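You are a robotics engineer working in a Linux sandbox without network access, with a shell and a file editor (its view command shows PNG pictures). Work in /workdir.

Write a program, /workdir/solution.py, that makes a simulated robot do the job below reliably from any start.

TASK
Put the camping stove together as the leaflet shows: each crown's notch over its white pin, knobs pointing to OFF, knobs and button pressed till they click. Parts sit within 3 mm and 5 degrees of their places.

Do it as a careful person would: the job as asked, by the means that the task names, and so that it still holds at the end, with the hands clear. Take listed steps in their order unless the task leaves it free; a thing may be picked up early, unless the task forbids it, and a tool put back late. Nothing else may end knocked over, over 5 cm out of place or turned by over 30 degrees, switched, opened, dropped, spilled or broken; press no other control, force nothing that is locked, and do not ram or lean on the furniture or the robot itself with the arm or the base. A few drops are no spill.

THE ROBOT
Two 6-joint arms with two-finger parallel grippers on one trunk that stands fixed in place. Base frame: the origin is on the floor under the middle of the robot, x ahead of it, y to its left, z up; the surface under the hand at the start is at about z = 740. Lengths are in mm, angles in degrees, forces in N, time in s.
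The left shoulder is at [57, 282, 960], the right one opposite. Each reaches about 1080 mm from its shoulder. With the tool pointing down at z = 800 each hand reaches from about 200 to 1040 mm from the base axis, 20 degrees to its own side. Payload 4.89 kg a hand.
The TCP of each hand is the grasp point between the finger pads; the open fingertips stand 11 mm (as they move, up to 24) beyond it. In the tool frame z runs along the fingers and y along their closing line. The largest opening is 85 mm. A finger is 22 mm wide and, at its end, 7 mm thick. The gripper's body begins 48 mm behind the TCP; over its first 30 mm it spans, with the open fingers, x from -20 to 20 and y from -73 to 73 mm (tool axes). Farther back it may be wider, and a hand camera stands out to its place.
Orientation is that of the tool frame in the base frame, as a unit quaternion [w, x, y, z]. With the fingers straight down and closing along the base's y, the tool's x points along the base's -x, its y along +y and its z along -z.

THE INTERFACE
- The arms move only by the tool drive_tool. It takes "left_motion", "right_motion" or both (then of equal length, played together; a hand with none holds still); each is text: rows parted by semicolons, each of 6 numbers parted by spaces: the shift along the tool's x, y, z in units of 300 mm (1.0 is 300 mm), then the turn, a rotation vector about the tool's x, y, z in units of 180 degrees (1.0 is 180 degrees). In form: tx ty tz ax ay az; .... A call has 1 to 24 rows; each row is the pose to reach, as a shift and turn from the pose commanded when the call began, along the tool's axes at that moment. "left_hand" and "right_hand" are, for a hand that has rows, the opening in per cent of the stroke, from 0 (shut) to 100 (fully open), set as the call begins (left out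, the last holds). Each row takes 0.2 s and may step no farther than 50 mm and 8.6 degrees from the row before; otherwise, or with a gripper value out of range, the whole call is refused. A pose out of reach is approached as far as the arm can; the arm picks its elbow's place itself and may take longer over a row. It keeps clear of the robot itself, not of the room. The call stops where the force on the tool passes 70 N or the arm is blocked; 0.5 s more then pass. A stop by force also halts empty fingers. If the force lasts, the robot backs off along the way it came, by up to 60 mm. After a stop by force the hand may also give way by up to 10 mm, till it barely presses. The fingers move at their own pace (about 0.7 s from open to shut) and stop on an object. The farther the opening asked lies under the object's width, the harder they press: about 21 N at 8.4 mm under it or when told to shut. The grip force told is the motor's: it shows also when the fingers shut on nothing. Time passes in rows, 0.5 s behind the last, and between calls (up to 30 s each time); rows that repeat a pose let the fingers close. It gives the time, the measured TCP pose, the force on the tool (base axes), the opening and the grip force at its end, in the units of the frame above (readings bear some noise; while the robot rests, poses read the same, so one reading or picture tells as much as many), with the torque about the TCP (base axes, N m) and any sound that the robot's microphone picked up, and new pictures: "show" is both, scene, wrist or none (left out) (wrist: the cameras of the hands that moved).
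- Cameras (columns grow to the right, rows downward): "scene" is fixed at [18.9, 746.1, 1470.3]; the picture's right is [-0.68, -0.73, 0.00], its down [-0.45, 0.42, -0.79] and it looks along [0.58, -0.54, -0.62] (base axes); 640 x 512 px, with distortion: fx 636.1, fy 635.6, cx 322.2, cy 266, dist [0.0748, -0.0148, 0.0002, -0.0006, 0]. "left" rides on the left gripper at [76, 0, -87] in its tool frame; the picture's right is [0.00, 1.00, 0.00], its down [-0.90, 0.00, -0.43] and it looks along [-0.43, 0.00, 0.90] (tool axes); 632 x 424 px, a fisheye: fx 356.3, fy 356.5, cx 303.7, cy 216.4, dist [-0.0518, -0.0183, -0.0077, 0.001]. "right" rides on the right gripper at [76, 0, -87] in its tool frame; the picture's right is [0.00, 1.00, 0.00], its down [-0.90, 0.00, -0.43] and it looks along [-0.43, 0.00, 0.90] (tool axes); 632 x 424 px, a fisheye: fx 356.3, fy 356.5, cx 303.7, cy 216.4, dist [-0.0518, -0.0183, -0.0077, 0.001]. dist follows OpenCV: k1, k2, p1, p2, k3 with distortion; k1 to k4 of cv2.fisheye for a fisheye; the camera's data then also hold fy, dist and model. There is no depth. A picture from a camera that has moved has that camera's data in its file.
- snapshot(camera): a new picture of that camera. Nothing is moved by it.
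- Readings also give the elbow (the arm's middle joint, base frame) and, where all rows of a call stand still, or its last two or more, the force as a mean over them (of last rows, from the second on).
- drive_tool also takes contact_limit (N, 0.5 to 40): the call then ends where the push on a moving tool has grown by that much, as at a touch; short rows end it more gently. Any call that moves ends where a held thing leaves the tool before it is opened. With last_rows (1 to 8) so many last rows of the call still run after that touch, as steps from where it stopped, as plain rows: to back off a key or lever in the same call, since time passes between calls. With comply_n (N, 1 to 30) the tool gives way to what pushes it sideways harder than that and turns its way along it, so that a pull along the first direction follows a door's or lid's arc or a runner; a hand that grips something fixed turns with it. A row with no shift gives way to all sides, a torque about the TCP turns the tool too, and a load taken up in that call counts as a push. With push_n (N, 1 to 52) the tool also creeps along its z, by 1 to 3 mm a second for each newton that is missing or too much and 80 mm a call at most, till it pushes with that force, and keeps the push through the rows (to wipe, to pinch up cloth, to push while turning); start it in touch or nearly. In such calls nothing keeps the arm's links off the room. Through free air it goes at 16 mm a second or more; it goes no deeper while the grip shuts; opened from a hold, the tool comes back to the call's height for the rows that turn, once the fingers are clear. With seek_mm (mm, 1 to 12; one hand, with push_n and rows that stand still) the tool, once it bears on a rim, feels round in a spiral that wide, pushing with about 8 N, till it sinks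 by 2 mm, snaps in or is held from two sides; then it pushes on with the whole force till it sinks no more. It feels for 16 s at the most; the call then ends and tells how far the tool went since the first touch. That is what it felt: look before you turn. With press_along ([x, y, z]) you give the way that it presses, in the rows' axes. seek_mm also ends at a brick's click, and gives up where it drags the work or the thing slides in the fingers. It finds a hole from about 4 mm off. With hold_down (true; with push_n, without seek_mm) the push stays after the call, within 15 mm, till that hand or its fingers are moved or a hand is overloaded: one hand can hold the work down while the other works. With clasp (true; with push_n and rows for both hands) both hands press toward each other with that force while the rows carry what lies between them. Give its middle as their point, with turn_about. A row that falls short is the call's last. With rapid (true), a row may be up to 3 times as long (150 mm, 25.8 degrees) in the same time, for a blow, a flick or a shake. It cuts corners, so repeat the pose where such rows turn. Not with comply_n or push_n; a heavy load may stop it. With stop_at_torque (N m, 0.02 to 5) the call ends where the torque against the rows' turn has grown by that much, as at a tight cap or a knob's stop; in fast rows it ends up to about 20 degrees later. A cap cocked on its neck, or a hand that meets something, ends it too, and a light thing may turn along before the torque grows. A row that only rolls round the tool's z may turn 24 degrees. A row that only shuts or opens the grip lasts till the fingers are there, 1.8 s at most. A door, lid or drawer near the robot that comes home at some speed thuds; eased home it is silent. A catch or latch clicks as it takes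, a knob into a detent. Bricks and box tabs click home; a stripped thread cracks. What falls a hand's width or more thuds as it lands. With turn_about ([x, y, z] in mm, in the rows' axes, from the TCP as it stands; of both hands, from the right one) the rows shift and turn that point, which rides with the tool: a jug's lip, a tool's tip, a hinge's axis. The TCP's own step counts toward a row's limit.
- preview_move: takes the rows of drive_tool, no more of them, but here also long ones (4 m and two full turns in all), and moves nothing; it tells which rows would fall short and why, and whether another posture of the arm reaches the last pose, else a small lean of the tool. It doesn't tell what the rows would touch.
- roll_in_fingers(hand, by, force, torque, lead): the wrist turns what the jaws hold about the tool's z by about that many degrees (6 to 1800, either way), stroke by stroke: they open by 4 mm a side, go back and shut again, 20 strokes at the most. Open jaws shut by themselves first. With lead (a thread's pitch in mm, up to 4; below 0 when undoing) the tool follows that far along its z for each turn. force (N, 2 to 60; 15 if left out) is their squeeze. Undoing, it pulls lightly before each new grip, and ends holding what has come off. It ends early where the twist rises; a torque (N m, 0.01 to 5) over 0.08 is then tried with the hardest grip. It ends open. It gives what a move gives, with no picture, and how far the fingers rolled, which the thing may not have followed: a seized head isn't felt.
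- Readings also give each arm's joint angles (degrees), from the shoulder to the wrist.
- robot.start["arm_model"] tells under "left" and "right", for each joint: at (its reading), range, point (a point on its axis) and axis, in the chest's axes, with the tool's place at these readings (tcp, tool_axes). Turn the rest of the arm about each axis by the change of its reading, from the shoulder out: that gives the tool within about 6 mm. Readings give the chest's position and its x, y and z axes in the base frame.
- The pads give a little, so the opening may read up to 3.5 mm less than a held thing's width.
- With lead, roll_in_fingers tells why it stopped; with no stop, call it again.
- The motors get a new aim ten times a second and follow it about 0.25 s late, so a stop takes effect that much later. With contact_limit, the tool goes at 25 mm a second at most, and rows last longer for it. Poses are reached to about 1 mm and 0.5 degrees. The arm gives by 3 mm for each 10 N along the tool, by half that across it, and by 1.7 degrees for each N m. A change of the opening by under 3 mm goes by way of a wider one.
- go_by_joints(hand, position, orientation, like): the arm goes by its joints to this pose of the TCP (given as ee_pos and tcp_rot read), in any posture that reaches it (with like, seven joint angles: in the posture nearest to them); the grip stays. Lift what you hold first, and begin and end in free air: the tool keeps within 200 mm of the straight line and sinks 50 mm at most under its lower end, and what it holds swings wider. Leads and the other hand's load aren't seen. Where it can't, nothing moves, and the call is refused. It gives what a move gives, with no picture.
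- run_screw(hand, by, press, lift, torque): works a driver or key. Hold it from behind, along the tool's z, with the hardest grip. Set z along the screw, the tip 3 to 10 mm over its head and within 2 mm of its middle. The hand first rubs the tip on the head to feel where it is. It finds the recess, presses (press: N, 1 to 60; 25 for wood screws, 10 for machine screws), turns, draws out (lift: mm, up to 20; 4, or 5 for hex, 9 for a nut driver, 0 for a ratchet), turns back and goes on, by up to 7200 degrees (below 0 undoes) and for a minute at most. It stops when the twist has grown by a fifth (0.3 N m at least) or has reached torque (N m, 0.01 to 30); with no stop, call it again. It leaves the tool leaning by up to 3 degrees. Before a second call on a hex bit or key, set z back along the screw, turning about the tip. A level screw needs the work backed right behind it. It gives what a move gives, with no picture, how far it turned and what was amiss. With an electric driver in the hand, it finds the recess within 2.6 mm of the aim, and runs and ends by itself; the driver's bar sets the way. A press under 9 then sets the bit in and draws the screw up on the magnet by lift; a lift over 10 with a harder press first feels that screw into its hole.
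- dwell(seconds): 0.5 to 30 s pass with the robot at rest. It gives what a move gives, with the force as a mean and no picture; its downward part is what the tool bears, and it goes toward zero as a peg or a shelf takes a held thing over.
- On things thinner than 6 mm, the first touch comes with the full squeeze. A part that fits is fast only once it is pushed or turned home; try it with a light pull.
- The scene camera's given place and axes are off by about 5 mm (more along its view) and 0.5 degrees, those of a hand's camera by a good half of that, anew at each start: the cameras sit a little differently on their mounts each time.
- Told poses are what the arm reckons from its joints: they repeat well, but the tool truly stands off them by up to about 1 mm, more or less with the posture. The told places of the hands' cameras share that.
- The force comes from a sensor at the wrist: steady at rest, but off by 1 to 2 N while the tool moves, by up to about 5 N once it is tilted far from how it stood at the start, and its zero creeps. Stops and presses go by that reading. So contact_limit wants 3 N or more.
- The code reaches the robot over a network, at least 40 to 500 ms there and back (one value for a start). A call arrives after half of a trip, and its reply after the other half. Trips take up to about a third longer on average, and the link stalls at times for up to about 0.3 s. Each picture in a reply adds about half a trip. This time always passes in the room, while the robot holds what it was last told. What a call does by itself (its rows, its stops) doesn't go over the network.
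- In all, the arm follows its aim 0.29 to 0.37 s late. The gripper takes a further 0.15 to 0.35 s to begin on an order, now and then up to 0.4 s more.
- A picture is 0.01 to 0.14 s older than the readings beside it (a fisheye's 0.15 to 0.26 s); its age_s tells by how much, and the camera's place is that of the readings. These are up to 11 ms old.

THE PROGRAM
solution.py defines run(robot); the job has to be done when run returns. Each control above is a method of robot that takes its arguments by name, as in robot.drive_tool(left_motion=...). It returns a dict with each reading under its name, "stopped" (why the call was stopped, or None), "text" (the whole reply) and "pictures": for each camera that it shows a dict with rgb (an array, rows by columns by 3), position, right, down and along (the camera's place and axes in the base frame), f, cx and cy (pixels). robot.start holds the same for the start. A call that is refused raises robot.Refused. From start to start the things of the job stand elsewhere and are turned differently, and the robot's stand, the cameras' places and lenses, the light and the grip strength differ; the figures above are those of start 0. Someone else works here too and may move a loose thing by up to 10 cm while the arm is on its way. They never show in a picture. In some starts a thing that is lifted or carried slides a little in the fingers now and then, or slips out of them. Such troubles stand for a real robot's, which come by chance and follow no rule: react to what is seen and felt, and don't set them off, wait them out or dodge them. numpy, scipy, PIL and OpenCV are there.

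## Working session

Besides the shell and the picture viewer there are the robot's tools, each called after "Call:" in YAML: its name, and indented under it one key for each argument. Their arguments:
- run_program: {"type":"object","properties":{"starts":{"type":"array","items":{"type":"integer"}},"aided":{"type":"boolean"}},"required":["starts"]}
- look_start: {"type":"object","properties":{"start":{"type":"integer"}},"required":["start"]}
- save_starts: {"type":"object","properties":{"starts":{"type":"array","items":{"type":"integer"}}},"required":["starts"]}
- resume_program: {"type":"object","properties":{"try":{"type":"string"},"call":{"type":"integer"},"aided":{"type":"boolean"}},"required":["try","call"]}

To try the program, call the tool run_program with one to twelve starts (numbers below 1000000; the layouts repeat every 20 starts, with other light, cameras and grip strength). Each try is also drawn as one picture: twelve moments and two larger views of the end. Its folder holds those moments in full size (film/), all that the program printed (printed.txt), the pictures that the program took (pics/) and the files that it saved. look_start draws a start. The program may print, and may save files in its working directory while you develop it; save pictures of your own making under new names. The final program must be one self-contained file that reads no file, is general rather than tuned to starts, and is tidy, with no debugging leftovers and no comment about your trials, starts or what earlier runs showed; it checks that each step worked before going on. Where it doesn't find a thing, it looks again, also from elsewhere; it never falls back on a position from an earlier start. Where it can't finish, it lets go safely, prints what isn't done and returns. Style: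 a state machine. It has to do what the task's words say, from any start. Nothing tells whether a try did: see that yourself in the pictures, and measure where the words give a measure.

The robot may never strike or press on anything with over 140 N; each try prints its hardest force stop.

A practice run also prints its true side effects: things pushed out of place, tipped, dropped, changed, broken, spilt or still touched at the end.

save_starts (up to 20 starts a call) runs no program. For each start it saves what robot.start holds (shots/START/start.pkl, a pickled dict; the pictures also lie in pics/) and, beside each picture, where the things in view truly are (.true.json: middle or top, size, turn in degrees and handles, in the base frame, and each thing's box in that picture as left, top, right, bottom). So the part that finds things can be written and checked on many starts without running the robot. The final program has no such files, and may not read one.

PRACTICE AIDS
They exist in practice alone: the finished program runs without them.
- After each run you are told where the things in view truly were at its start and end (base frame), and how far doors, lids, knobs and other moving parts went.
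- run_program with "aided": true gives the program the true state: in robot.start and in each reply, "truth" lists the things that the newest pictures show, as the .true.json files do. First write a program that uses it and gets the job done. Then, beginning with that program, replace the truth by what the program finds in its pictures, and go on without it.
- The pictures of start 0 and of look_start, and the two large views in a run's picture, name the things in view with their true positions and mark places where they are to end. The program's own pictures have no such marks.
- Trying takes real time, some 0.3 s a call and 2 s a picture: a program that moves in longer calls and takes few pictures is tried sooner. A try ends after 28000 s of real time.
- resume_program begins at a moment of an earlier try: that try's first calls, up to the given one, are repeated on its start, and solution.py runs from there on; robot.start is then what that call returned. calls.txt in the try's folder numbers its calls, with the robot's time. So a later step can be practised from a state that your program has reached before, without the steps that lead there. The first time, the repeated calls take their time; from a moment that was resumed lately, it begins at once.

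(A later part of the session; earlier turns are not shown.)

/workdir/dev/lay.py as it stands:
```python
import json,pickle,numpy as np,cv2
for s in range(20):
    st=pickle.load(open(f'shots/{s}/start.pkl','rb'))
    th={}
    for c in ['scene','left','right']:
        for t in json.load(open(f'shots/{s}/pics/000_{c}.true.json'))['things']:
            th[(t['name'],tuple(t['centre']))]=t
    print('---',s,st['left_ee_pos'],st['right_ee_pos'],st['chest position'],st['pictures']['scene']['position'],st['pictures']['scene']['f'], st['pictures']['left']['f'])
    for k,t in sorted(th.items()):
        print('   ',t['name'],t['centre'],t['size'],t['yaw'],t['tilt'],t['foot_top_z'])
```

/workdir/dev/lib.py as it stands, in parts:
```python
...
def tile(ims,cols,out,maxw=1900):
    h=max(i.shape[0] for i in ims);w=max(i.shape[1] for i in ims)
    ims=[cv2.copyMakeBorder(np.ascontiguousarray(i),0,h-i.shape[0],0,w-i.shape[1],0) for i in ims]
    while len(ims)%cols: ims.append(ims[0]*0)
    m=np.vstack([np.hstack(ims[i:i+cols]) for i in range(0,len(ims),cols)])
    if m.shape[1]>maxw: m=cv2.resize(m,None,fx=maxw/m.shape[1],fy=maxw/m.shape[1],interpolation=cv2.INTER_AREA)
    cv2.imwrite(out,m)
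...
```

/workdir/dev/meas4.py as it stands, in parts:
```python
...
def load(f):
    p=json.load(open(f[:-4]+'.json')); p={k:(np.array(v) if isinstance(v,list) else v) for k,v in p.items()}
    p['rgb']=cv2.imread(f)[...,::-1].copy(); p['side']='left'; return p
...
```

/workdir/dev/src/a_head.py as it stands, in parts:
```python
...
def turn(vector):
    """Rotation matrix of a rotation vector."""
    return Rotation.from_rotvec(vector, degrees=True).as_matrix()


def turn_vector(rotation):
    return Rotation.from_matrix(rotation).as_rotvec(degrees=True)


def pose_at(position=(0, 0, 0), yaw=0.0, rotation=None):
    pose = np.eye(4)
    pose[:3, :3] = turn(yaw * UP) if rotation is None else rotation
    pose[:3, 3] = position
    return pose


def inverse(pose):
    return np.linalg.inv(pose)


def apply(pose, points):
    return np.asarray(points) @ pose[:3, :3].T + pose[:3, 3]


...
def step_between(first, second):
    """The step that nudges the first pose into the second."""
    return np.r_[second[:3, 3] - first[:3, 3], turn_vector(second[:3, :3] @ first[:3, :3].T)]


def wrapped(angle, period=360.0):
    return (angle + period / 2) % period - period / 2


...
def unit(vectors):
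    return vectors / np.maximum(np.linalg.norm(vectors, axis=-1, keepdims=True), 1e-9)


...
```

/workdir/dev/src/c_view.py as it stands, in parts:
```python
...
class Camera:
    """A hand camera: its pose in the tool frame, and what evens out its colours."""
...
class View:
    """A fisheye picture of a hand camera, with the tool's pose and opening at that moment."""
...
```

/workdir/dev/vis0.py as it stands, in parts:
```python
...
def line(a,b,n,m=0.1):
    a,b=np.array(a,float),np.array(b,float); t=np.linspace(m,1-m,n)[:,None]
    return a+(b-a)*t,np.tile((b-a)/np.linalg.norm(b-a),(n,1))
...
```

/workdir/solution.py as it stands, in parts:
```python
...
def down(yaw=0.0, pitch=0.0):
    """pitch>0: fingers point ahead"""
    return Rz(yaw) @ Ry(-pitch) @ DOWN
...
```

```bash
cd /workdir; python dev/lay.py | cut -c1-260 | head -120; cat dev/ex4.py
```

```text
--- 0 [637.1, 273.3, 1029.2] [641.4, -194.6, 1053.1] [-0.1, -0.1, 960.1] [  18.9  746.1 1470.3] 636.1 356.3
    camping stove [739.0, 20.0, 782.0] [380.0, 270.0, 84.0] -88.0 0 [740.0, 824.0]
    drip dish [780.0, -361.0, 748.0] [110.0, 110.0, 16.0] 73.0 0 [740.0, 756.0]
    drip dish [857.0, 503.0, 748.0] [110.0, 110.0, 16.0] 2.0 0 [740.0, 756.0]
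    igniter button [841.0, -211.0, 749.0] [21.0, 21.0, 18.0] 127.0 0 [740.0, 758.0]
    large burner cover [654.0, -258.0, 747.0] [58.0, 58.0, 14.0] 127.0 0 [740.0, 754.0]
    large burner crown [530.0, 286.0, 750.0] [57.0, 57.0, 21.0] -164.0 0 [740.0, 761.0]
    pan support [488.0, -258.0, 765.0] [128.0, 128.0, 50.0] -152.0 0 [740.0, 790.0]
    pan support [616.0, 473.0, 765.0] [128.0, 128.0, 50.0] -140.0 0 [740.0, 790.0]
    small burner cover [911.0, 371.0, 747.0] [46.0, 46.0, 14.0] -160.0 0 [740.0, 754.0]
    small burner crown [496.0, 96.0, 750.0] [45.0, 45.0, 21.0] -16.0 0 [740.0, 761.0]
    sprouting dome [618.0, 610.0, 758.0] [42.0, 42.0, 37.0] 90.0 0 [740.0, 777.0]
    sprouting dome [693.0, 610.0, 758.0] [42.0, 42.0, 37.0] 90.0 0 [740.0, 777.0]
    stove knob [498.0, 16.0, 753.0] [33.0, 34.0, 27.0] -109.0 0 [740.0, 767.0]
    stove knob [712.0, 263.0, 753.0] [33.0, 34.0, 27.0] -35.0 0 [740.0, 767.0]
--- 1 [578.0, 177.4, 1030.8] [658.2, -256.6, 1093.1] [0.0, 0.1, 960.0] [ 256.   174.4 2295.3] 697.9 356.3
    camping stove [737.0, 15.0, 782.0] [380.0, 270.0, 84.0] -91.0 0 [740.0, 824.0]
    drip dish [662.0, 303.0, 748.0] [110.0, 110.0, 16.0] -87.0 0 [740.0, 756.0]
    drip dish [841.0, -390.0, 748.0] [110.0, 110.0, 16.0] -69.0 0 [740.0, 756.0]
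    igniter button [638.0, -437.0, 749.0] [21.0, 21.0, 18.0] -156.0 0 [740.0, 758.0]
    large burner cover [860.0, -268.0, 747.0] [58.0, 58.0, 14.0] -1.0 0 [740.0, 754.0]
    large burner crown [506.0, 168.0, 750.0] [57.0, 57.0, 21.0] -118.0 0 [740.0, 761.0]
    pan support [492.0, -288.0, 765.0] [128.0, 128.0, 50.0] -12.0 0 [740.0, 790.0]
    pan support [682.0, 459.0, 765.0] [128.0, 128.0, 50.0] -74.0 0 [740.0, 790.0]
    small burner cover [939.0, 330.0, 747.0] [46.0, 46.0, 14.0] -122.0 0 [740.0, 754.0]
    small burner crown [467.0, -56.0, 750.0] [45.0, 45.0, 21.0] 169.0 0 [740.0, 761.0]
    stove knob [559.0, -41.0, 753.0] [33.0, 34.0, 27.0] 133.0 0 [740.0, 767.0]
    stove knob [773.0, -278.0, 753.0] [33.0, 34.0, 27.0] 25.0 0 [740.0, 767.0]
--- 2 [650.7, 479.7, 1081.4] [620.0, -105.1, 1058.6] [-0.0, 0.0, 959.8] [ 130.1  306.1 2275.2] 697.9 356.3
    camping stove [721.0, 184.0, 782.0] [380.0, 270.0, 84.0] -92.0 0 [740.0, 824.0]
    drip dish [853.0, 641.0, 748.0] [110.0, 110.0, 16.0] 17.0 0 [740.0, 756.0]
    drip dish [1002.0, -160.0, 748.0] [110.0, 110.0, 16.0] -73.0 0 [740.0, 756.0]
    igniter button [862.0, -129.0, 749.0] [21.0, 21.0, 18.0] -160.0 0 [740.0, 758.0]
    lamp post [808.0, 795.0, 831.0] [28.0, 18.0, 170.0] -90.0 0 [746.0, 916.0]
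    large burner cover [731.0, -101.0, 747.0] [58.0, 58.0, 14.0] 94.0 0 [740.0, 754.0]
    large burner crown [486.0, 414.0, 750.0] [57.0, 57.0, 21.0] -10.0 0 [740.0, 761.0]
    pan support [584.0, 598.0, 765.0] [128.0, 128.0, 50.0] 18.0 0 [740.0, 790.0]
    pan support [682.0, -221.0, 765.0] [128.0, 128.0, 50.0] 83.0 0 [740.0, 790.0]
    small burner cover [819.0, 434.0, 747.0] [46.0, 46.0, 14.0] -126.0 0 [740.0, 754.0]
    small burner crown [414.0, -70.0, 750.0] [45.0, 45.0, 21.0] -46.0 0 [740.0, 761.0]
    sprouting dome [618.0, 760.0, 758.0] [42.0, 42.0, 37.0] 90.0 0 [740.0, 777.0]
    sprouting dome [693.0, 760.0, 758.0] [42.0, 42.0, 37.0] 90.0 0 [740.0, 777.0]
    stove knob [462.0, 197.0, 753.0] [33.0, 34.0, 27.0] 166.0 0 [740.0, 767.0]
    stove knob [800.0, -153.0, 753.0] [33.0, 34.0, 27.0] -16.0 0 [740.0, 767.0]
--- 3 [528.9, 184.8, 1071.3] [662.8, -347.0, 1040.4] [-0.1, -0.0, 959.8] [  60.   797.6 1475. ] 666.6 356.3
    camping stove [595.0, -20.0, 782.0] [380.0, 270.0, 84.0] -90.0 0 [740.0, 824.0]
    drip dish [806.0, 409.0, 748.0] [110.0, 110.0, 16.0] 86.0 0 [740.0, 756.0]
    drip dish [879.0, -421.0, 748.0] [110.0, 110.0, 16.0] 75.0 0 [740.0, 756.0]
    igniter button [833.0, -211.0, 749.0] [21.0, 21.0, 18.0] 117.0 0 [740.0, 758.0]
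    large burner cover [629.0, -260.0, 747.0] [58.0, 58.0, 14.0] 88.0 0 [740.0, 754.0]
    large burner crown [403.0, 181.0, 750.0] [57.0, 57.0, 21.0] -56.0 0 [740.0, 761.0]
    pan support [605.0, 421.0, 765.0] [128.0, 128.0, 50.0] -178.0 0 [740.0, 790.0]
    pan support [611.0, -427.0, 765.0] [128.0, 128.0, 50.0] 146.0 0 [740.0, 790.0]
    small burner cover [498.0, 257.0, 747.0] [46.0, 46.0, 14.0] 90.0 0 [740.0, 754.0]
    small burner crown [371.0, -151.0, 750.0] [45.0, 45.0, 21.0] 115.0 0 [740.0, 761.0]
    stove knob [704.0, 213.0, 753.0] [33.0, 34.0, 27.0] -116.0 0 [740.0, 767.0]
    stove knob [888.0, -255.0, 753.0] [33.0, 34.0, 27.0] 108.0 0 [740.0, 767.0]
    stove leaflet [860.0, 72.0, 873.0] [420.0, 193.0, 265.0] -90.0 0 [740.0, 1005.0]
--- 4 [611.2, 334.2, 1097.0] [594.7, -283.9, 1100.6] [0.0, -0.1, 960.1] [ 143.6  822.  1477.1] 601.5 356.3
    camping stove [534.0, 64.0, 782.0] [380.0, 270.0, 84.0] 5.0 0 [740.0, 824.0]
    drip dish [873.0, -361.0, 748.0] [110.0, 110.0, 16.0] 58.0 0 [740.0, 756.0]
    drip dish [939.0, 457.0, 748.0] [110.0, 110.0, 16.0] -103.0 0 [740.0, 756.0]
    igniter button [746.0, -187.0, 749.0] [21.0, 21.0, 18.0] -153.0 0 [740.0, 758.0]
    large burner cover [568.0, -195.0, 747.0] [58.0, 58.0, 14.0] -96.0 0 [740.0, 754.0]
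    large burner crown [802.0, 88.0, 750.0] [57.0, 57.0, 21.0] -122.0 0 [740.0, 761.0]
    pan support [692.0, -352.0, 765.0] [128.0, 128.0, 50.0] -74.0 0 [740.0, 790.0]
    pan support [699.0, 471.0, 765.0] [128.0, 128.0, 50.0] 47.0 0 [740.0, 790.0]
    small burner cover [934.0, 302.0, 747.0] [46.0, 46.0, 14.0] -4.0 0 [740.0, 754.0]
    small burner crown [814.0, -119.0, 750.0] [45.0, 45.0, 21.0] 119.0 0 [740.0, 761.0]
    sprouting dome [618.0, 610.0, 758.0] [42.0, 42.0, 37.0] 90.0 0 [740.0, 777.0]
    sprouting dome [693.0, 610.0, 758.0] [42.0, 42.0, 37.0] 90.0 0 [740.0, 777.0]
    stove knob [554.0, -307.0, 753.0] [33.0, 34.0, 27.0] 143.0 0 [740.0, 767.0]
    stove knob [601.0, 291.0, 753.0] [33.0, 34.0, 27.0] 88.0 0 [740.0, 767.0]
--- 5 [676.8, 395.4, 1080.8] [595.1, -127.5, 1023.1] [-0.1, -0.1, 959.9] [ 240.9   44.6 1882.3] 576.8 356.3
    camping stove [732.0, 130.0, 782.0] [380.0, 270.0, 84.0] -90.0 0 [740.0, 824.0]
    drip dish [812.0, -310.0, 748.0] [110.0, 110.0, 16.0] -170.0 0 [740.0, 756.0]
    drip dish [933.0, 512.0, 748.0] [110.0, 110.0, 16.0] 108.0 0 [740.0, 756.0]
    igniter button [935.0, -90.0, 749.0] [21.0, 21.0, 18.0] 108.0 0 [740.0, 758.0]
    lamp post [808.0, 745.0, 831.0] [28.0, 18.0, 170.0] -90.0 0 [746.0, 916.0]
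    large burner cover [977.0, -168.0, 747.0] [58.0, 58.0, 14.0] -17.0 0 [740.0, 754.0]
    large burner crown [516.0, 236.0, 750.0] [57.0, 57.0, 21.0] -77.0 0 [740.0, 761.0]
    pan support [594.0, 545.0, 765.0] [128.0, 128.0, 50.0] 155.0 0 [740.0, 790.0]
    pan support [664.0, -262.0, 765.0] [128.0, 128.0, 50.0] 92.0 0 [740.0, 790.0]
    small burner cover [751.0, 373.0, 747.0] [46.0, 46.0, 14.0] -135.0 0 [740.0, 754.0]
    small burner crown [454.0, -142.0, 750.0] [45.0, 45.0, 21.0] -173.0 0 [740.0, 761.0]
    sprouting dome [693.0, 710.0, 758.0] [42.0, 42.0, 37.0] 90.0 0 [740.0, 777.0]
    stove knob [542.0, -77.0, 753.0] [33.0, 34.0, 27.0] -20.0 0 [740.0, 767.0]
    stove knob [793.0, 450.0, 753.0] [33.0, 34.0, 27.0] -32.0 0 [740.0, 767.0]
--- 6 [525.1, 484.2, 1101.6] [560.3, 19.5, 1035.5] [-0.0, 0.1, 959.9] [ 231.5 -614.2 1478.2] 663.0 356.3
    camping stove [606.0, 179.0, 782.0] [380.0, 270.0, 84.0] 167.0 0 [740.0, 824.0]
    drip dish [744.0, 469.0, 748.0] [110.0, 110.0, 16.0] 89.0 0 [740.0, 756.0]
    drip dish [922.0, -161.0, 748.0] [110.0, 110.0, 16.0] 171.0 0 [740.0, 756.0]
    igniter button [794.0, -285.0, 749.0] [21.0, 21.0, 18.0] -167.0 0 [740.0, 758.0]
    lamp post [758.0, 745.0, 831.0] [28.0, 18.0, 170.0] -90.0 0 [746.0, 916.0]
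    large burner cover [677.0, -163.0, 747.0] [58.0, 58.0, 14.0] 16.0 0 [740.0, 754.0]
    large burner crown [537.0, 427.0, 750.0] [57.0, 57.0, 21.0] 66.0 0 [740.0, 761.0]
    pan support [557.0, -307.0, 765.0] [128.0, 128.0, 50.0] -11.0 0 [740.0, 790.0]
    pan support [584.0, 573.0, 765.0] [128.0, 128.0, 50.0] 118.0 0 [740.0, 790.0]
    small burner cover [631.0, 427.0, 747.0] [46.0, 46.0, 14.0] -163.0 0 [740.0, 754.0]
    small burner crown [470.0, -100.0, 750.0] [45.0, 45.0, 21.0] 69.0 0 [740.0, 761.0]
    sprouting dome [568.0, 710.0, 758.0] [42.0, 42.0, 37.0] 90.0 0 [740.0, 777.0]
    sprouting dome [643.0, 710.0, 758.0] [42.0, 42.0, 37.0] 90.0 0 [740.0, 777.0]
    stove knob [786.0, -118.0, 753.0] [33.0, 34.0, 27.0] -64.0 0 [740.0, 767.0]
    stove knob [798.0, 636.0, 753.0] [33.0, 34.0, 27.0] 50.0 0 [740.0, 767.0]
    stove leaflet [942.0, 130.0, 873.0] [420.0, 193.0, 265.0] -90.0 0 [740.0, 1005.0]
--- 7 [604.3, 378.9, 1027.2] [473.1, -38.2, 1115.8] [0.1, -0.1, 960.0] [ 273.9  143.8 1871. ] 554.8 356.3
    camping stove [635.0, 114.0, 782.0] [380.0, 270.0, 84.0] -91.0 0 [740.0, 824.0]
    drip dish [706.0, -253.0, 748.0] [110.0, 110.0, 16.0] -178.0 0 [740.0, 756.0]
    drip dish [854.0, 490.0, 748.0] [110.0, 110.0, 16.0] 104.0 0 [740.0, 756.0]
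    igniter button [721.0, -119.0, 749.0] [21.0, 21.0, 18.0] 122.0 0 [740.0, 758.0]
    lamp post [708.0, 745.0, 831.0] [28.0, 18.0, 170.0] -90.0 0 [746.0, 916.0]
    large burner cover [436.0, 204.0, 747.0] [58.0, 58.0, 14.0] -58.0 0 [740.0, 754.0]
    large burner crown [420.0, 317.0, 750.0] [57.0, 57.0, 21.0] 17.0 0 [740.0, 761.0]
    pan support [503.0, 526.0, 765.0] [128.0, 128.0, 50.0] 94.0 0 [740.0, 790.0]
    pan support [515.0, -263.0, 765.0] [128.0, 128.0, 50.0] -73.0 0 [740.0, 790.0]
    small burner cover [677.0, 502.0, 747.0] [46.0, 46.0, 14.0] 118.0 0 [740.0, 754.0]
    small burner crown [434.0, -77.0, 750.0] [45.0, 45.0, 21.0] 106.0 0 [740.0, 761.0]
    sprouting dome [518.0, 710.0, 758.0] [42.0, 42.0, 37.0] 90.0 0 [740.0, 777.0]
    sprouting dome [593.0, 710.0, 758.0] [42.0, 42.0, 37.0] 90.0 0 [740.0, 777.0]
    stove knob [681.0, 394.0, 753.0] [33.0, 34.0, 27.0] 122.0 0 [740.0, 767.0]
def tip(w): return 11+np.sqrt(57.5**2-(37-(85-w)/2)**2)-44
def u(a): return np.array([np.cos(np.radians(a)),np.sin(np.radians(a)),0])
def rep_line(A,tag):
    r=A.last; s=A.side
    extra=[l for l in r['text'].split('\n') if not l.startswith(('left','right','chest','clock'))]
    print(tag,np.round(A.mp,1),'F',r[s+'_ft_force'],r.get(s+'_mean force'),'M',r[s+'_moment'],'open',r[s+'_opening'],r[s+'_grip_force'],r['stopped'],extra)
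def tr(A,name,near):
    t=[t for t in A.last['truth'] if t['name']==name]
    t=min(t,key=lambda t:np.linalg.norm(np.array(t['centre'][:2])-near[:2]))
    print('   truth',t['centre'],t['yaw'],t['tilt'],t['foot_top_z'])
def shot(A,name):
    rep=A.go(A.p,hold=1,show='wrist'); keep(rep,A.side,name)
def do(A,name,c,gy,off,tz,w,pre,dest,dy,seat,press=False):
    c=np.array(c+[740.]); dest=np.array(dest+[802.])
    print('==',name)
    R=down(gy); p=c+Rz(gy)@np.array(off+[0])+[0,0,tz+tip(w)]
    A.go([p[0],p[1],920],R,hand=pre/.85)
    A.go(p+[0,0,55]); shot(A,name+' pre')
    A.go(p+[0,0,15]); A.go(p,step=5,hold=1,contact_limit=6); rep_line(A,'down')
    A.go(p,hand=0,hold=4); rep_line(A,'shut'); shot(A,name+' shut')
    A.go(p+[0,0,30],step=15); A.go([p[0],p[1],920],hold=2); rep_line(A,'lift'); shot(A,name+' lift'); tr(A,name,c)
    q=dest+Rz(dy)@np.array(off+[0])+[0,0,seat+tz+tip(w)]
    A.go([q[0],q[1],920],down(dy)); A.go(q+[0,0,40]); shot(A,name+' hover'); tr(A,name,dest); rep_line(A,'hover')
    A.go(q+[0,0,22],hold=2); rep_line(A,'low')
    A.go(q+[0,0,-6],step=2,contact_limit=5); rep_line(A,'seat'); print('   above plan',np.round(A.mp-q,1))
    shot(A,name+' seat'); tr(A,name,dest); rep_line(A,'rest')
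    if press:
        for k in range(9):
            A.go(A.p+[0,0,-2],step=1,hold=3); rep_line(A,'press')
            if abs(A.F[2])>38: break
        A.go(A.p+[0,0,abs(A.F[2])*.3],step=2,hold=1); rep_line(A,'eased')
    A.go(A.p,hand=min(100,(w+14)/.85),hold=4); rep_line(A,'open')
    A.go(A.p+[0,0,50],step=20); shot(A,name+' done'); tr(A,name,dest)
    A.go([A.p[0],A.p[1],940])
def run(robot):
    L, Rr = Arm(robot, 'left'), Arm(robot, 'right')
    bl,br=[619.3,74.5],[618.,-115.5]
    Rr.go([500,-500,1050])
    do(L,'drip dish',[805.5,409],0,[0,54],6,2,24,bl,0,0)
    do(L,'large burner crown',[402.5,181],34,[0,0],10,57,85,bl,0,5)
    L.go([500,450,1000])
    do(Rr,'drip dish',[879,-421],0,[0,-54],6,2,24,br,0,0)
    do(Rr,'small burner crown',[371,-151],25,[0,0],10,45,75,br,180-0.001,5) if False else do(Rr,'small burner crown',[371,-151],-65,[0,0],10,45,75,br,90,5)
    Rr.go([500,-500,1000],down())
    do(L,'small burner cover',[497.5,257],0,[0,0],5,46,70,br,0,20)
    do(L,'pan support',[604.5,421],47,[-42,0],38,4,24,bl,45,0)
    do(L,'stove knob',[703.5,213],-26,[0,0],14,12,30,[499.3,75.3],0,2,True)
    L.go([500,450,1000])
    do(Rr,'igniter button',[833,-211],30,[0,0],6,21,40,[498.6,-19.7],30,2,True)
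```

```bash
cd /workdir; python - <<'E'
import pickle,json
s=pickle.load(open('shots/0/start.pkl','rb'))
print(s.keys())
print(json.dumps(s['arm_model'])[:3000])
for i in range(20):
    s=pickle.load(open(f'shots/{i}/start.pkl','rb'))
    print(i,s['left_ee_pos'],s['left_tcp_rot'],s['right_ee_pos'],s['right_tcp_rot'],s['left_joint angles'],s['right_joint angles'], s['chest position'])
E
```

```text
dict_keys(['stopped', 'text', 'clock', 'left_ee_pos', 'left_tcp_rot', 'left_ft_force', 'left_moment', 'left_opening', 'left_grip_force', 'left_joint angles', 'left_elbow', 'right_ee_pos', 'right_tcp_rot', 'right_ft_force', 'right_moment', 'right_opening', 'right_grip_force', 'right_joint angles', 'right_elbow', 'chest position', 'chest axes', 'pictures', 'arm_model'])
{"left": {"at": [1.22, 13.78, 0.0, 91.25, 105.11, 89.89, 1.22], "range": [[-170.0, 170.0], [-95.0, 112.0], [0.0, 0.0], [2.0, 164.0], [-66.0, 273.0], [-170.0, 170.0], [-175.0, 175.0]], "point": [[60.0, 420.0, 0.0], [57.1, 282.0, 0.0], [57.1, 282.0, 0.0], [161.1, 410.8, 412.8], [539.6, 402.8, 311.1], [536.9, 275.8, 311.1], [637.0, 273.5, 211.2]], "axis": [[0.0, 0.0, -1.0], [0.0212, 0.9998, 0.0], [0.0, 0.0, 0.0], [0.0212, 0.9998, 0.0], [-0.0212, -0.9998, 0.0], [0.9998, -0.0212, 0.0012], [-0.0012, 0.0019, 1.0]], "slides": [false, false, false, false, false, false, false], "tcp": [637.2, 273.3, 69.1], "tool_axes": [[-1.0, 0.0, -0.0012], [0.0, 1.0, -0.0019], [0.0012, -0.0019, -1.0]]}, "right": {"at": [8.79, 16.89, 0.0, 83.64, 100.57, 89.99, 8.75], "range": [[-170.0, 170.0], [-95.0, 112.0], [0.0, 0.0], [2.0, 164.0], [-66.0, 273.0], [-170.0, 170.0], [-175.0, 175.0]], "point": [[60.0, -420.0, 0.0], [38.9, -283.6, 0.0], [38.9, -283.6, 0.0], [181.0, -394.2, 406.7], [561.9, -335.3, 335.0], [542.4, -209.8, 335.0], [641.3, -194.5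, 235.1]], "axis": [[0.0, 0.0, 1.0], [-0.1529, 0.9882, 0.0], [0.0, 0.0, 0.0], [-0.1529, 0.9882, 0.0], [0.1529, -0.9882, 0.0], [-0.9882, -0.1529, -0.0006], [0.0006, 0.0003, -1.0]], "slides": [false, false, false, false, false, false, false], "tcp": [641.4, -194.4, 93.0], "tool_axes": [[-1.0, -0.0007, -0.0006], [-0.0007, 1.0, 0.0003], [0.0006, 0.0003, -1.0]]}}
0 [637.1, 273.3, 1029.2] [0.001, 0.0, 1.0, -0.001] [641.4, -194.6, 1053.1] [0.0, 0.0, 1.0, 0.0] [1.2, 13.8, 0.0, 91.3, 105.1, 89.9, 1.2] [8.8, 16.9, 0.0, 83.6, 100.6, 90.0, 8.8] [-0.1, -0.1, 960.1]
1 [578.0, 177.4, 1030.8] [0.0, 0.001, 1.0, 0.0] [658.2, -256.6, 1093.1] [0.0, 0.0, 1.0, 0.0] [11.5, 10.6, 0.0, 94.9, 105.5, 90.0, 11.4] [2.8, 15.7, 0.0, 79.3, 95.0, 90.0, 2.8] [0.0, 0.1, 960.0]
2 [650.7, 479.7, 1081.4] [0.0, 0.0, 1.0, 0.0] [620.0, -105.1, 1058.6] [0.0, 0.0, 1.0, 0.0] [-18.8, 12.2, 0.0, 85.5, 97.6, 90.0, -18.8] [17.3, 19.4, 0.0, 79.5, 98.8, 90.0, 17.3] [-0.0, 0.0, 959.8]
3 [528.9, 184.8, 1071.3] [0.0, 0.0, 1.0, 0.0] [662.8, -347.0, 1040.4] [0.001, 0.0, 1.0, 0.0] [11.9, 3.0, 0.0, 97.5, 100.4, 90.0, 11.8] [-5.9, 15.0, 0.0, 88.0, 103.1, 90.0, -5.9] [-0.1, -0.0, 959.8]
4 [611.2, 334.2, 1097.0] [0.0, 0.0, 1.0, 0.0] [594.7, -283.9, 1100.6] [0.0, 0.0, 1.0, 0.0] [-5.0, 7.0, 0.0, 89.2, 96.3, 90.0, -5.1] [0.2, 6.1, 0.0, 89.7, 95.8, 90.0, 0.2] [0.0, -0.1, 960.1]
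5 [676.8, 395.4, 1080.8] [0.0, 0.0, 1.0, 0.0] [595.1, -127.5, 1023.1] [0.001, 0.0, 1.0, 0.0] [-10.3, 15.5, 0.0, 81.4, 96.8, 90.0, -10.3] [16.0, 15.9, 0.0, 89.4, 105.4, 90.0, 16.0] [-0.1, -0.1, 959.9]
6 [525.1, 484.2, 1101.6] [0.0, -0.001, 1.0, -0.001] [560.3, 19.5, 1035.5] [0.001, 0.0, 1.0, 0.0] [-24.5, -5.4, 0.0, 101.2, 95.8, 89.9, -24.4] [29.7, 23.1, 0.0, 77.6, 100.8, 90.0, 29.7] [-0.0, 0.1, 959.9]
7 [604.3, 378.9, 1027.2] [0.001, 0.0, 1.0, 0.0] [473.1, -38.2, 1115.8] [0.0, 0.0, 1.0, 0.0] [-9.9, 7.2, 0.0, 99.5, 106.8, 90.0, -9.9] [29.0, 7.4, 0.0, 86.1, 93.5, 90.0, 29.0] [0.1, -0.1, 960.0]
8 [542.2, 465.4, 1022.8] [0.0, -0.001, 1.0, 0.0] [555.4, -72.0, 1069.0] [0.001, -0.001, 1.0, 0.0] [-21.4, -1.0, 0.0, 108.9, 107.9, 90.0, -21.4] [22.3, 14.0, 0.0, 85.0, 99.1, 90.0, 22.2] [0.1, -0.0, 960.1]
9 [509.0, 234.9, 1072.7] [0.001, 0.0, 1.0, 0.0] [645.0, -258.3, 1098.3] [0.001, -0.001, 1.0, 0.0] [6.4, -2.6, 0.0, 102.9, 100.4, 90.0, 6.4] [2.7, 13.7, 0.0, 81.0, 94.9, 90.0, 2.6] [0.2, -0.0, 959.9]
10 [523.8, 298.4, 1074.2] [0.001, -0.001, 1.0, 0.0] [554.2, -84.2, 1089.0] [0.0, 0.0, 1.0, 0.0] [-1.5, -3.5, 0.0, 103.5, 100.1, 90.0, -1.5] [21.2, 12.6, 0.0, 83.8, 96.5, 90.0, 21.2] [-0.0, -0.1, 960.0]
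11 [616.5, 393.9, 1041.4] [0.0, -0.001, 1.0, 0.0] [554.4, -81.1, 1028.8] [0.0, 0.0, 1.0, 0.0] [-11.2, 8.3, 0.0, 96.1, 104.3, 90.0, -11.2] [21.5, 14.3, 0.0, 90.6, 105.0, 90.0, 21.5] [0.0, 0.0, 960.0]
12 [625.5, 502.8, 1045.2] [-0.001, -0.001, 1.0, 0.001] [559.4, -38.1, 1083.3] [0.0, 0.0, 1.0, 0.0] [-21.9, 10.1, 0.0, 93.3, 103.4, 90.1, -21.7] [25.1, 17.0, 0.0, 79.0, 96.0, 90.0, 25.1] [0.0, 0.0, 960.0]
13 [528.0, 188.7, 1105.9] [-0.001, -0.001, 1.0, 0.0] [634.7, -435.8, 1072.4] [0.0, -0.001, 1.0, 0.0] [11.4, 2.0, 0.0, 93.4, 95.3, 90.0, 11.6] [-15.0, 9.8, 0.0, 89.7, 99.5, 90.0, -15.1] [0.0, 0.2, 960.0]
14 [614.2, 494.4, 1030.9] [0.0, 0.0, 1.0, 0.0] [552.4, -95.2, 1105.1] [0.0, 0.0, 1.0, 0.0] [-21.5, 8.9, 0.0, 96.9, 105.8, 90.0, -21.5] [20.3, 11.3, 0.0, 83.0, 94.3, 90.0, 20.3] [0.0, -0.2, 959.9]
15 [521.8, 204.2, 1096.0] [0.0, 0.0, 1.0, -0.001] [514.3, -223.7, 1111.2] [-0.001, 0.0, 1.0, 0.001] [9.8, 0.3, 0.0, 96.5, 96.9, 90.0, 9.8] [7.6, -1.9, 0.0, 96.5, 94.6, 89.9, 7.6] [0.0, -0.0, 959.9]
16 [509.3, 350.5, 1086.2] [0.001, -0.001, 1.0, 0.0] [548.3, -119.0, 1079.4] [0.001, 0.0, 1.0, 0.0] [-8.4, -7.3, 0.0, 105.1, 97.9, 90.0, -8.3] [18.1, 9.4, 0.0, 89.1, 98.6, 90.0, 18.1] [0.1, -0.1, 959.9]
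17 [637.0, 396.7, 1084.7] [0.0, 0.001, 1.0, 0.0] [559.0, -45.8, 1057.1] [0.001, 0.0, 1.0, 0.0] [-11.1, 9.9, 0.0, 87.7, 97.6, 90.0, -11.2] [24.5, 16.8, 0.0, 83.2, 100.0, 90.0, 24.5] [0.2, 0.1, 960.0]
18 [543.6, 305.3, 1089.5] [0.0, 0.0, 1.0, 0.0] [531.5, -178.2, 1080.6] [0.0, 0.0, 1.0, 0.0] [-2.3, -1.3, 0.0, 99.1, 97.8, 90.0, -2.3] [12.5, 3.4, 0.0, 95.6, 99.1, 90.0, 12.5] [-0.0, -0.1, 960.0]
19 [527.9, 398.7, 1019.9] [0.0, 0.0, 1.0, 0.0] [591.7, -94.2, 1025.6] [-0.001, -0.001, 1.0, -0.001] [-14.0, -3.2, 0.0, 111.4, 108.2, 90.0, -14.0] [19.1, 17.8, 0.0, 86.6, 104.2, 90.0, 19.0] [-0.0, 0.1, 959.9]
```

```bash
cd /workdir/dev; cat lay.py; cat > truth.py <<'E'
import json,glob,numpy as np
def truth(i):
    seen={}
    for f in sorted(glob.glob(f'/workdir/shots/{i%20}/pics/*.true.json')):
        d=json.load(open(f))
        d=d if isinstance(d,list) else d.get('things',d)
        for t in d:
            seen[(t['name'],round(t['centre'][0]/5),round(t['centre'][1]/5))]=t
    return list(seen.values())
E
python - <<'E'
import json
d=json.load(open('/workdir/shots/3/pics/000_scene.true.json'))
print(type(d)); print(json.dumps(d)[:1500])
E
```

```text
import json,pickle,numpy as np,cv2
for s in range(20):
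    st=pickle.load(open(f'shots/{s}/start.pkl','rb'))
    th={}
    for c in ['scene','left','right']:
        for t in json.load(open(f'shots/{s}/pics/000_{c}.true.json'))['things']:
            th[(t['name'],tuple(t['centre']))]=t
    print('---',s,st['left_ee_pos'],st['right_ee_pos'],st['chest position'],st['pictures']['scene']['position'],st['pictures']['scene']['f'], st['pictures']['left']['f'])
    for k,t in sorted(th.items()):
        print('   ',t['name'],t['centre'],t['size'],t['yaw'],t['tilt'],t['foot_top_z'])
<class 'dict'>
{"time_s": 0.0, "things": [{"name": "camping stove", "centre": [595.0, -20.0, 782.0], "size": [380.0, 270.0, 84.0], "yaw": -90.0, "tilt": 0, "foot_top_z": [740.0, 824.0], "box": [231, 189, 465, 359]}, {"name": "drip dish", "centre": [806.0, 409.0, 748.0], "size": [110.0, 110.0, 16.0], "yaw": 86.0, "tilt": 0, "foot_top_z": [740.0, 756.0], "box": [40, 333, 118, 392]}, {"name": "pan support", "centre": [605.0, 421.0, 765.0], "size": [128.0, 128.0, 50.0], "yaw": -178.0, "tilt": 0, "foot_top_z": [740.0, 790.0], "box": [109, 369, 219, 469]}, {"name": "large burner crown", "centre": [403.0, 181.0, 750.0], "size": [57.0, 57.0, 21.0], "yaw": -56.0, "tilt": 0, "foot_top_z": [740.0, 761.0], "box": [361, 364, 400, 398]}, {"name": "large burner cover", "centre": [629.0, -260.0, 747.0], "size": [58.0, 58.0, 14.0], "yaw": 88.0, "tilt": 0, "foot_top_z": [740.0, 754.0], "box": [396, 202, 413, 209]}, {"name": "drip dish", "centre": [879.0, -421.0, 748.0], "size": [110.0, 110.0, 16.0], "yaw": 75.0, "tilt": 0, "foot_top_z": [740.0, 756.0], "box": [335, 139, 367, 165]}, {"name": "pan support", "centre": [611.0, -427.0, 765.0], "size": [128.0, 128.0, 50.0], "yaw": 146.0, "tilt": 0, "foot_top_z": [740.0, 790.0], "box": [414, 152, 478, 200]}, {"name": "small burner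 crown", "centre": [371.0, -151.0, 750.0], "size": [45.0, 45.0, 21.0], "yaw": 115.0, "tilt": 0, "foot_top_z": [740.0, 761.0], "box": [480, 267, 507, 288]}, {"name": "small burner cover", "centre": [498.0, 257.0, 747.0], "size": [46.0, 46.0
```

```bash
cd /workdir/dev; cat > truth.py <<'E'
import json,glob,numpy as np
def truth(i):
    seen={}
    for f in sorted(glob.glob(f'/workdir/shots/{i%20}/pics/*.true.json')):
        for t in json.load(open(f))['things']:
            seen[(t['name'],tuple(t['centre']))]=t
    return list(seen.values())
E
cat > plotlay.py <<'E'
from lib import *
from truth import truth
ims=[]
for i in range(20):
    k=.3; im=np.full((270,450,3),235,np.uint8)
    P=lambda x,y:(int((850-y)*k),int((1150-x)*k))
    for s in (420,-420): cv2.circle(im,P(60,s),int(922*k),(200,200,120),1)
    for t in truth(i):
        x,y,_=t['centre']; n=t['name']
        col={'dish':(130,130,130),'crown':(40,160,200),'cover':(0,0,0),'support':(90,0,90),'knob':(255,0,0),'button':(0,100,255),'stove':(0,0,200)}.get(n.split()[-1],(0,160,0))
        if n.split()[-1] in('dish','crown','cover','support','knob','button'):
            cv2.circle(im,P(x,y),int(t['size'][0]/2*k),col,2 if n.startswith('large') else 1)
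        else:
            c=apply(pose_at((x,y,0),t['yaw']),np.array([[1,1,0],[1,-1,0],[-1,-1,0],[-1,1,0]])*np.array(t['size'])/2)
            cv2.polylines(im,[np.array([P(a,b) for a,b,_ in c])],True,col,1)
            if n=='camping stove':
                c=apply(pose_at((x,y,0),t['yaw']+90),[[-95,150,0],[-95,-150,0]]); cv2.line(im,P(*c[0,:2]),P(*c[1,:2]),col,3)
    cv2.putText(im,str(i),(3,15),0,.5,(0,0,0),1); ims.append(cv2.copyMakeBorder(im,1,1,1,1,0))
tile(ims,4,'m.png')
E
python plotlay.py
```

```text
(no output)
```

View /workdir/dev/m.png

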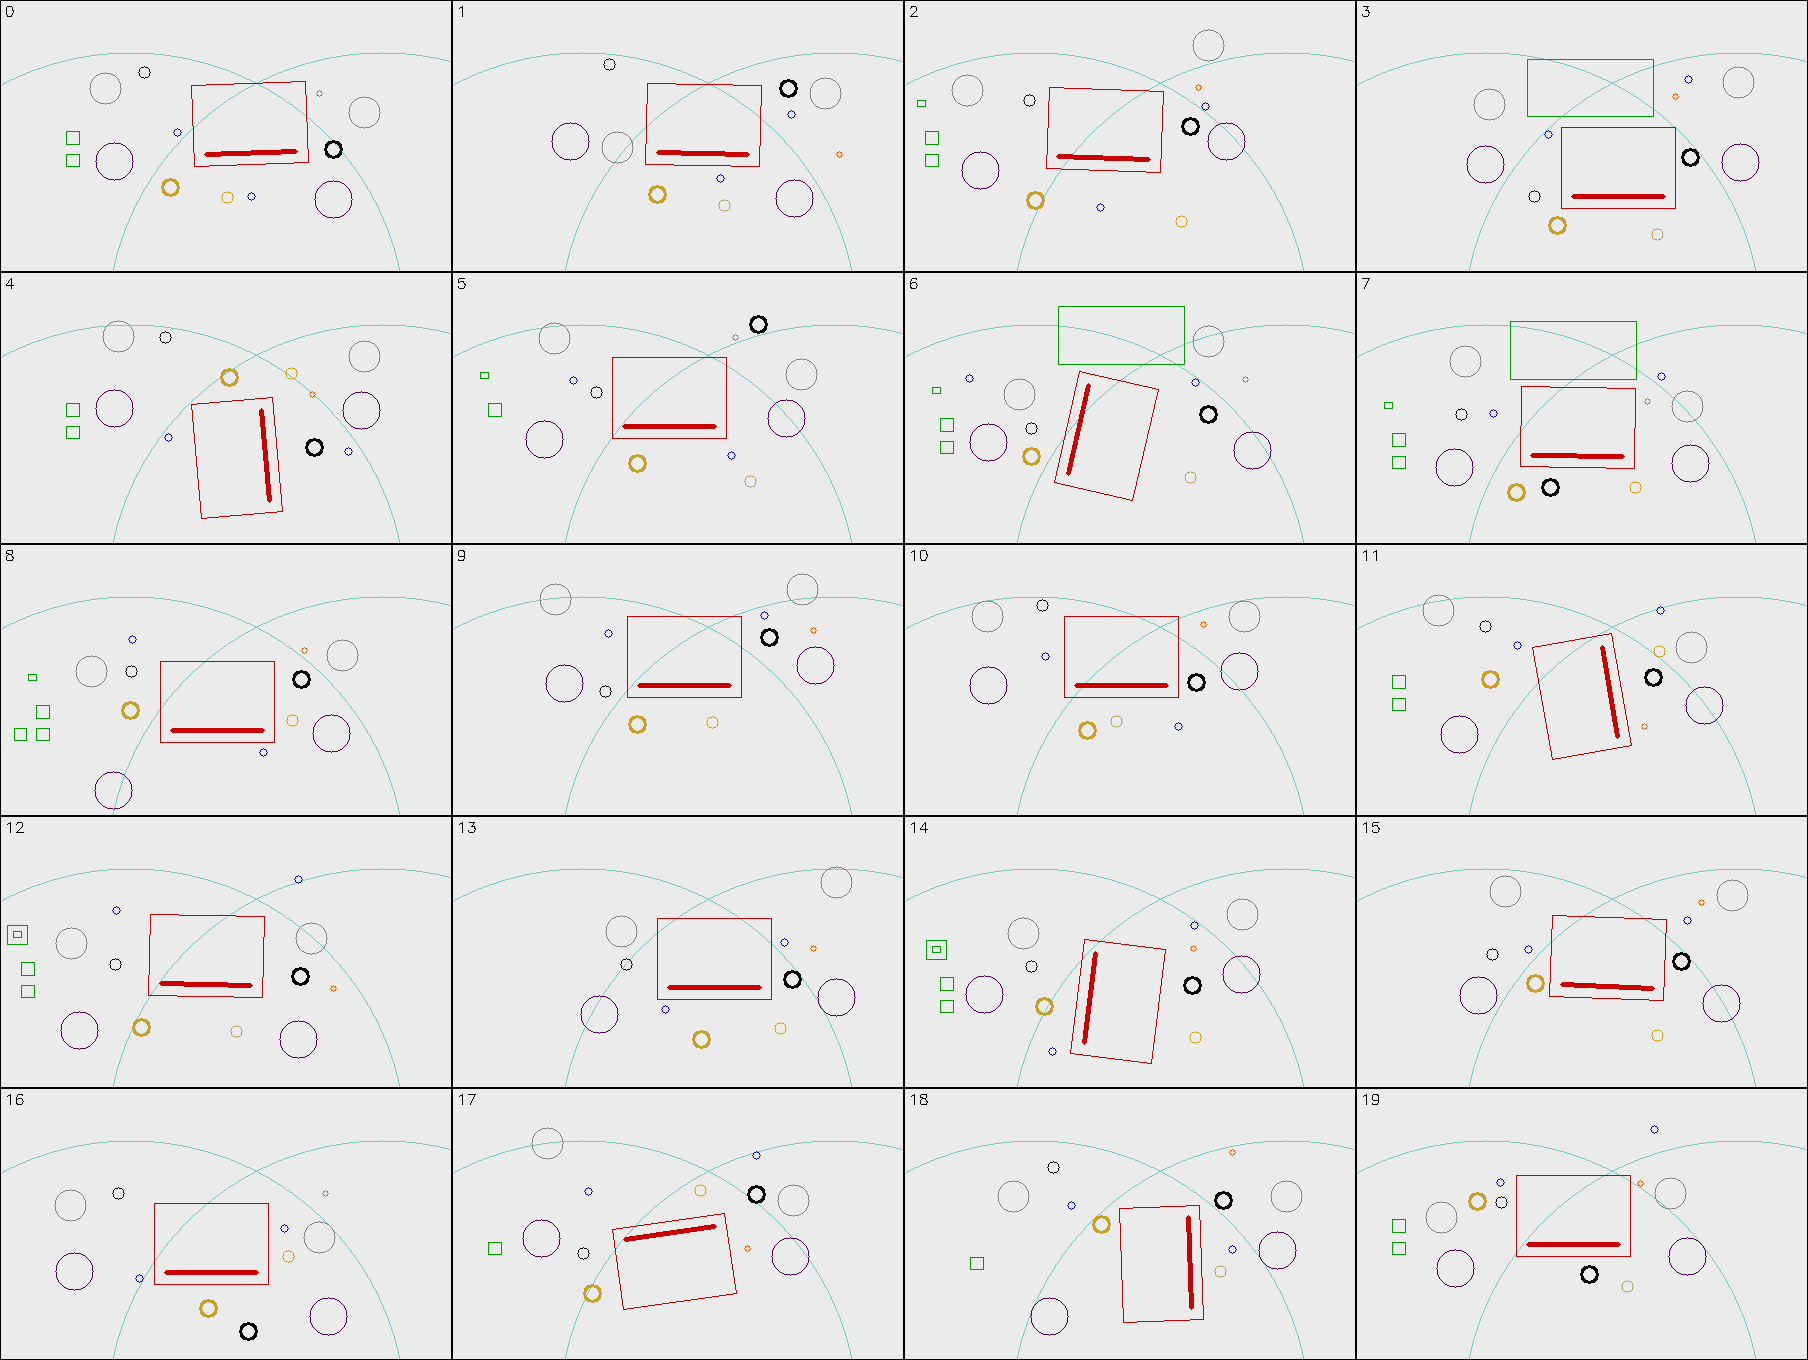

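```bash
cd /workdir/dev; cat > src/f_arm.py <<'E'
# --------------------------------------------------------------------------
# The arms
# --------------------------------------------------------------------------

DOWN = np.diag([-1.0, 1.0, -1.0])
STROKE = 85.0
ROW_SHIFT, ROW_TURN, ROWS_PER_CALL = 45.0, 8.0, 24
UPPER_ARM, FOREARM, WRIST_OFFSET, WRIST_LINK, TOOL_LENGTH = 425.0, 392.2, 134.0, 100.0, 242.0
ROLL_LIMIT = 165.0


def tool_pose(position, yaw=0.0, lean=(0.0, 0.0)):
    """Fingers down. At yaw 0 the camera is on the -x side; a lean (0, -a) points them to +x."""
    return pose_at(position, rotation=turn(yaw * UP) @ turn((*lean, 0)) @ DOWN)


def yaw_and_lean(tool):
    x, y, z, w = Rotation.from_matrix(tool[:3, :3] @ DOWN).as_quat()
    yaw = wrapped(2 * np.degrees(np.arctan2(z, w)))
    return yaw, turn_vector(turn(-yaw * UP) @ tool[:3, :3] @ DOWN)[:2]


@dataclass
class Posture:
    heading: float          # of the arm's plane
    roll: float             # of the hand against that plane
    spare: float            # how much farther the arm could stretch
    joints: np.ndarray      # the bends of the arm, from the hand to the elbow

    def within(self, spare=4.0):
        return self.spare > spare and abs(self.roll) < ROLL_LIMIT


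class Arm:
    """One arm with its gripper and camera."""

    def __init__(self, robot, side):
        self.robot, self.side = robot, side
        self.outward = 1 if side == "left" else -1
        self.shoulder = np.add(robot.start["arm_model"][side]["point"][0], robot.start["chest position"])
        self.camera = Camera()
        self.read(robot.start)

    def read(self, reply):
        self.tool = pose_at(reply[f"{self.side}_ee_pos"], rotation=Rotation.from_quat(
            np.roll(reply[f"{self.side}_tcp_rot"], -1)).as_matrix())
        self.opening = reply[f"{self.side}_opening"]
        self.force = np.array(reply.get(f"{self.side}_mean force") or reply[f"{self.side}_ft_force"])
        self.stopped = reply["stopped"]
        self.clicked = "snap" in reply["text"] or "click" in reply["text"]
        picture = (reply.get("pictures") or {}).get(self.side)
        if picture is not None:
            self.view = View(picture, self.camera, self.tool, self.opening)

    def posture(self, tool):
        """Inverse kinematics, as far as reach and clearance need it."""
        wrist = tool[:3, 3] - TOOL_LENGTH * tool[:3, 2]
        x, y, _ = wrist - self.shoulder
        heading = np.arctan2(y, x) + self.outward * np.arcsin(min(WRIST_OFFSET / np.hypot(x, y), 1))
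        ahead = np.array([np.cos(heading), np.sin(heading), 0])
        across = np.array([-ahead[1], ahead[0], 0])
        link = unit(np.cross(tool[:3, 2], across))
        bend = wrist - WRIST_LINK * link
        forearm_end = bend + self.outward * WRIST_OFFSET * across
        forward, height = (forearm_end - self.shoulder) @ ahead, forearm_end[2] - self.shoulder[2]
        stretch = np.hypot(forward, height)
        rise = np.arctan2(height, forward) + np.arccos(np.clip(
            (UPPER_ARM ** 2 + stretch ** 2 - FOREARM ** 2) / (2 * UPPER_ARM * stretch), -1, 1))
        elbow = self.shoulder + UPPER_ARM * (np.cos(rise) * ahead + np.sin(rise) * UP)
        return Posture(np.degrees(heading),
                       np.degrees(np.arctan2(-link @ tool[:3, 1], -link @ tool[:3, 0])),
                       UPPER_ARM + FOREARM - stretch if forward > 60 else -np.inf,
                       np.array([tool[:3, 3] - 150 * tool[:3, 2], wrist, bend, forearm_end, elbow]))

    def line(self, start, goal, shift=ROW_SHIFT, least=1):
        """Poses along a straight move; the hand turns the way round that its last joint allows."""
        ends = []
        for tool in (start, goal):
            heading, (yaw, lean) = self.posture(tool).heading, yaw_and_lean(tool)
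            ends.append(np.r_[tool[:3, 3], heading + wrapped(yaw - heading), lean])
        change = ends[1] - ends[0]
        count = max(np.linalg.norm(change[:3]) / shift, np.linalg.norm(change[3:]) / ROW_TURN, least)
        return [tool_pose(row[:3], row[3], row[4:])
                for row in np.linspace(*ends, int(np.ceil(count)) + 1)[1:]]

    def path(self, start, goals, shift=ROW_SHIFT):
        return [tool for leg in zip([start, *goals], goals) for tool in self.line(*leg, shift)]

    def motion(self, poses):
        """The drive_tool argument that takes the hand through these poses."""
        local = [inverse(self.tool) @ tool for tool in poses]
        rows = [np.r_[tool[:3, 3] / 300, turn_vector(tool[:3, :3]) / 180] for tool in local]
        return {f"{self.side}_motion": ";".join(" ".join(f"{v:.6f}" for v in row) for row in rows)}

    def move(self, *goals, shift=ROW_SHIFT, opening=None, rest=0, look=False, **options):
        """Moves through the goals and rests for some rows. Tells whether nothing stopped it."""
        poses = self.path(self.tool, goals, shift) or [self.tool]
        poses += poses[-1:] * max(rest, 2 * look)
        if opening is not None:
            options[f"{self.side}_hand"] = float(np.clip(100 * opening / STROKE, 0, 100))
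        while poses:
            rows, poses = poses[:ROWS_PER_CALL], poses[ROWS_PER_CALL:]
            show = {"show": "wrist"} if look and not poses else {}
            self.read(self.robot.drive_tool(**self.motion(rows), **options, **show))
            if self.stopped:
                return False
        return True
E
cat > z_survey.py <<'E'
import pickle
LOG=[]
def keep(rep,side,name):
    p=dict(rep['pictures'][side]); p.update(name=name,side=side,tcp=np.array(rep[side+'_ee_pos']),quat=np.array(rep[side+'_tcp_rot']),opening=rep[side+'_opening'],joints=rep[side+'_joint angles'],truth=rep.get('truth'))
    LOG.append(p)
def run(robot):
    L,R=Arm(robot,'left'),Arm(robot,'right')
    for a in (L,R): keep(robot.start,a.side,'start')
    for k,(x,yl,yr) in enumerate([(420,520,-30),(720,520,-30),(720,200,-350),(420,200,-350)]):
        g=[tool_pose((x,yl,1080)),tool_pose((x,yr,1080))]
        n=max(len(a.line(a.tool,t)) for a,t in zip((L,R),g))
        args={}
        for a,t in zip((L,R),g):
            ps=a.line(a.tool,t,least=n); args.update(a.motion(ps+ps[-1:]*2))
        rep=robot.drive_tool(**args,show='wrist')
        for a,t in zip((L,R),g):
            a.read(rep); keep(rep,a.side,'survey')
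            p=a.posture(a.tool)
            print(a.side,rep['stopped'],np.round(step_between(t,a.tool),2),round(p.heading,1),round(p.roll,1),round(p.spare),np.round(p.joints[-1]),rep[a.side+'_elbow'],rep[a.side+'_joint angles'])
    print(rep['text'])
    pickle.dump(LOG,open('shots.pkl','wb'))
E
cat src/[a-y]_*.py z_survey.py > ../solution.py; cd ..; python -c "import solution"
```

```text
(no output)
```

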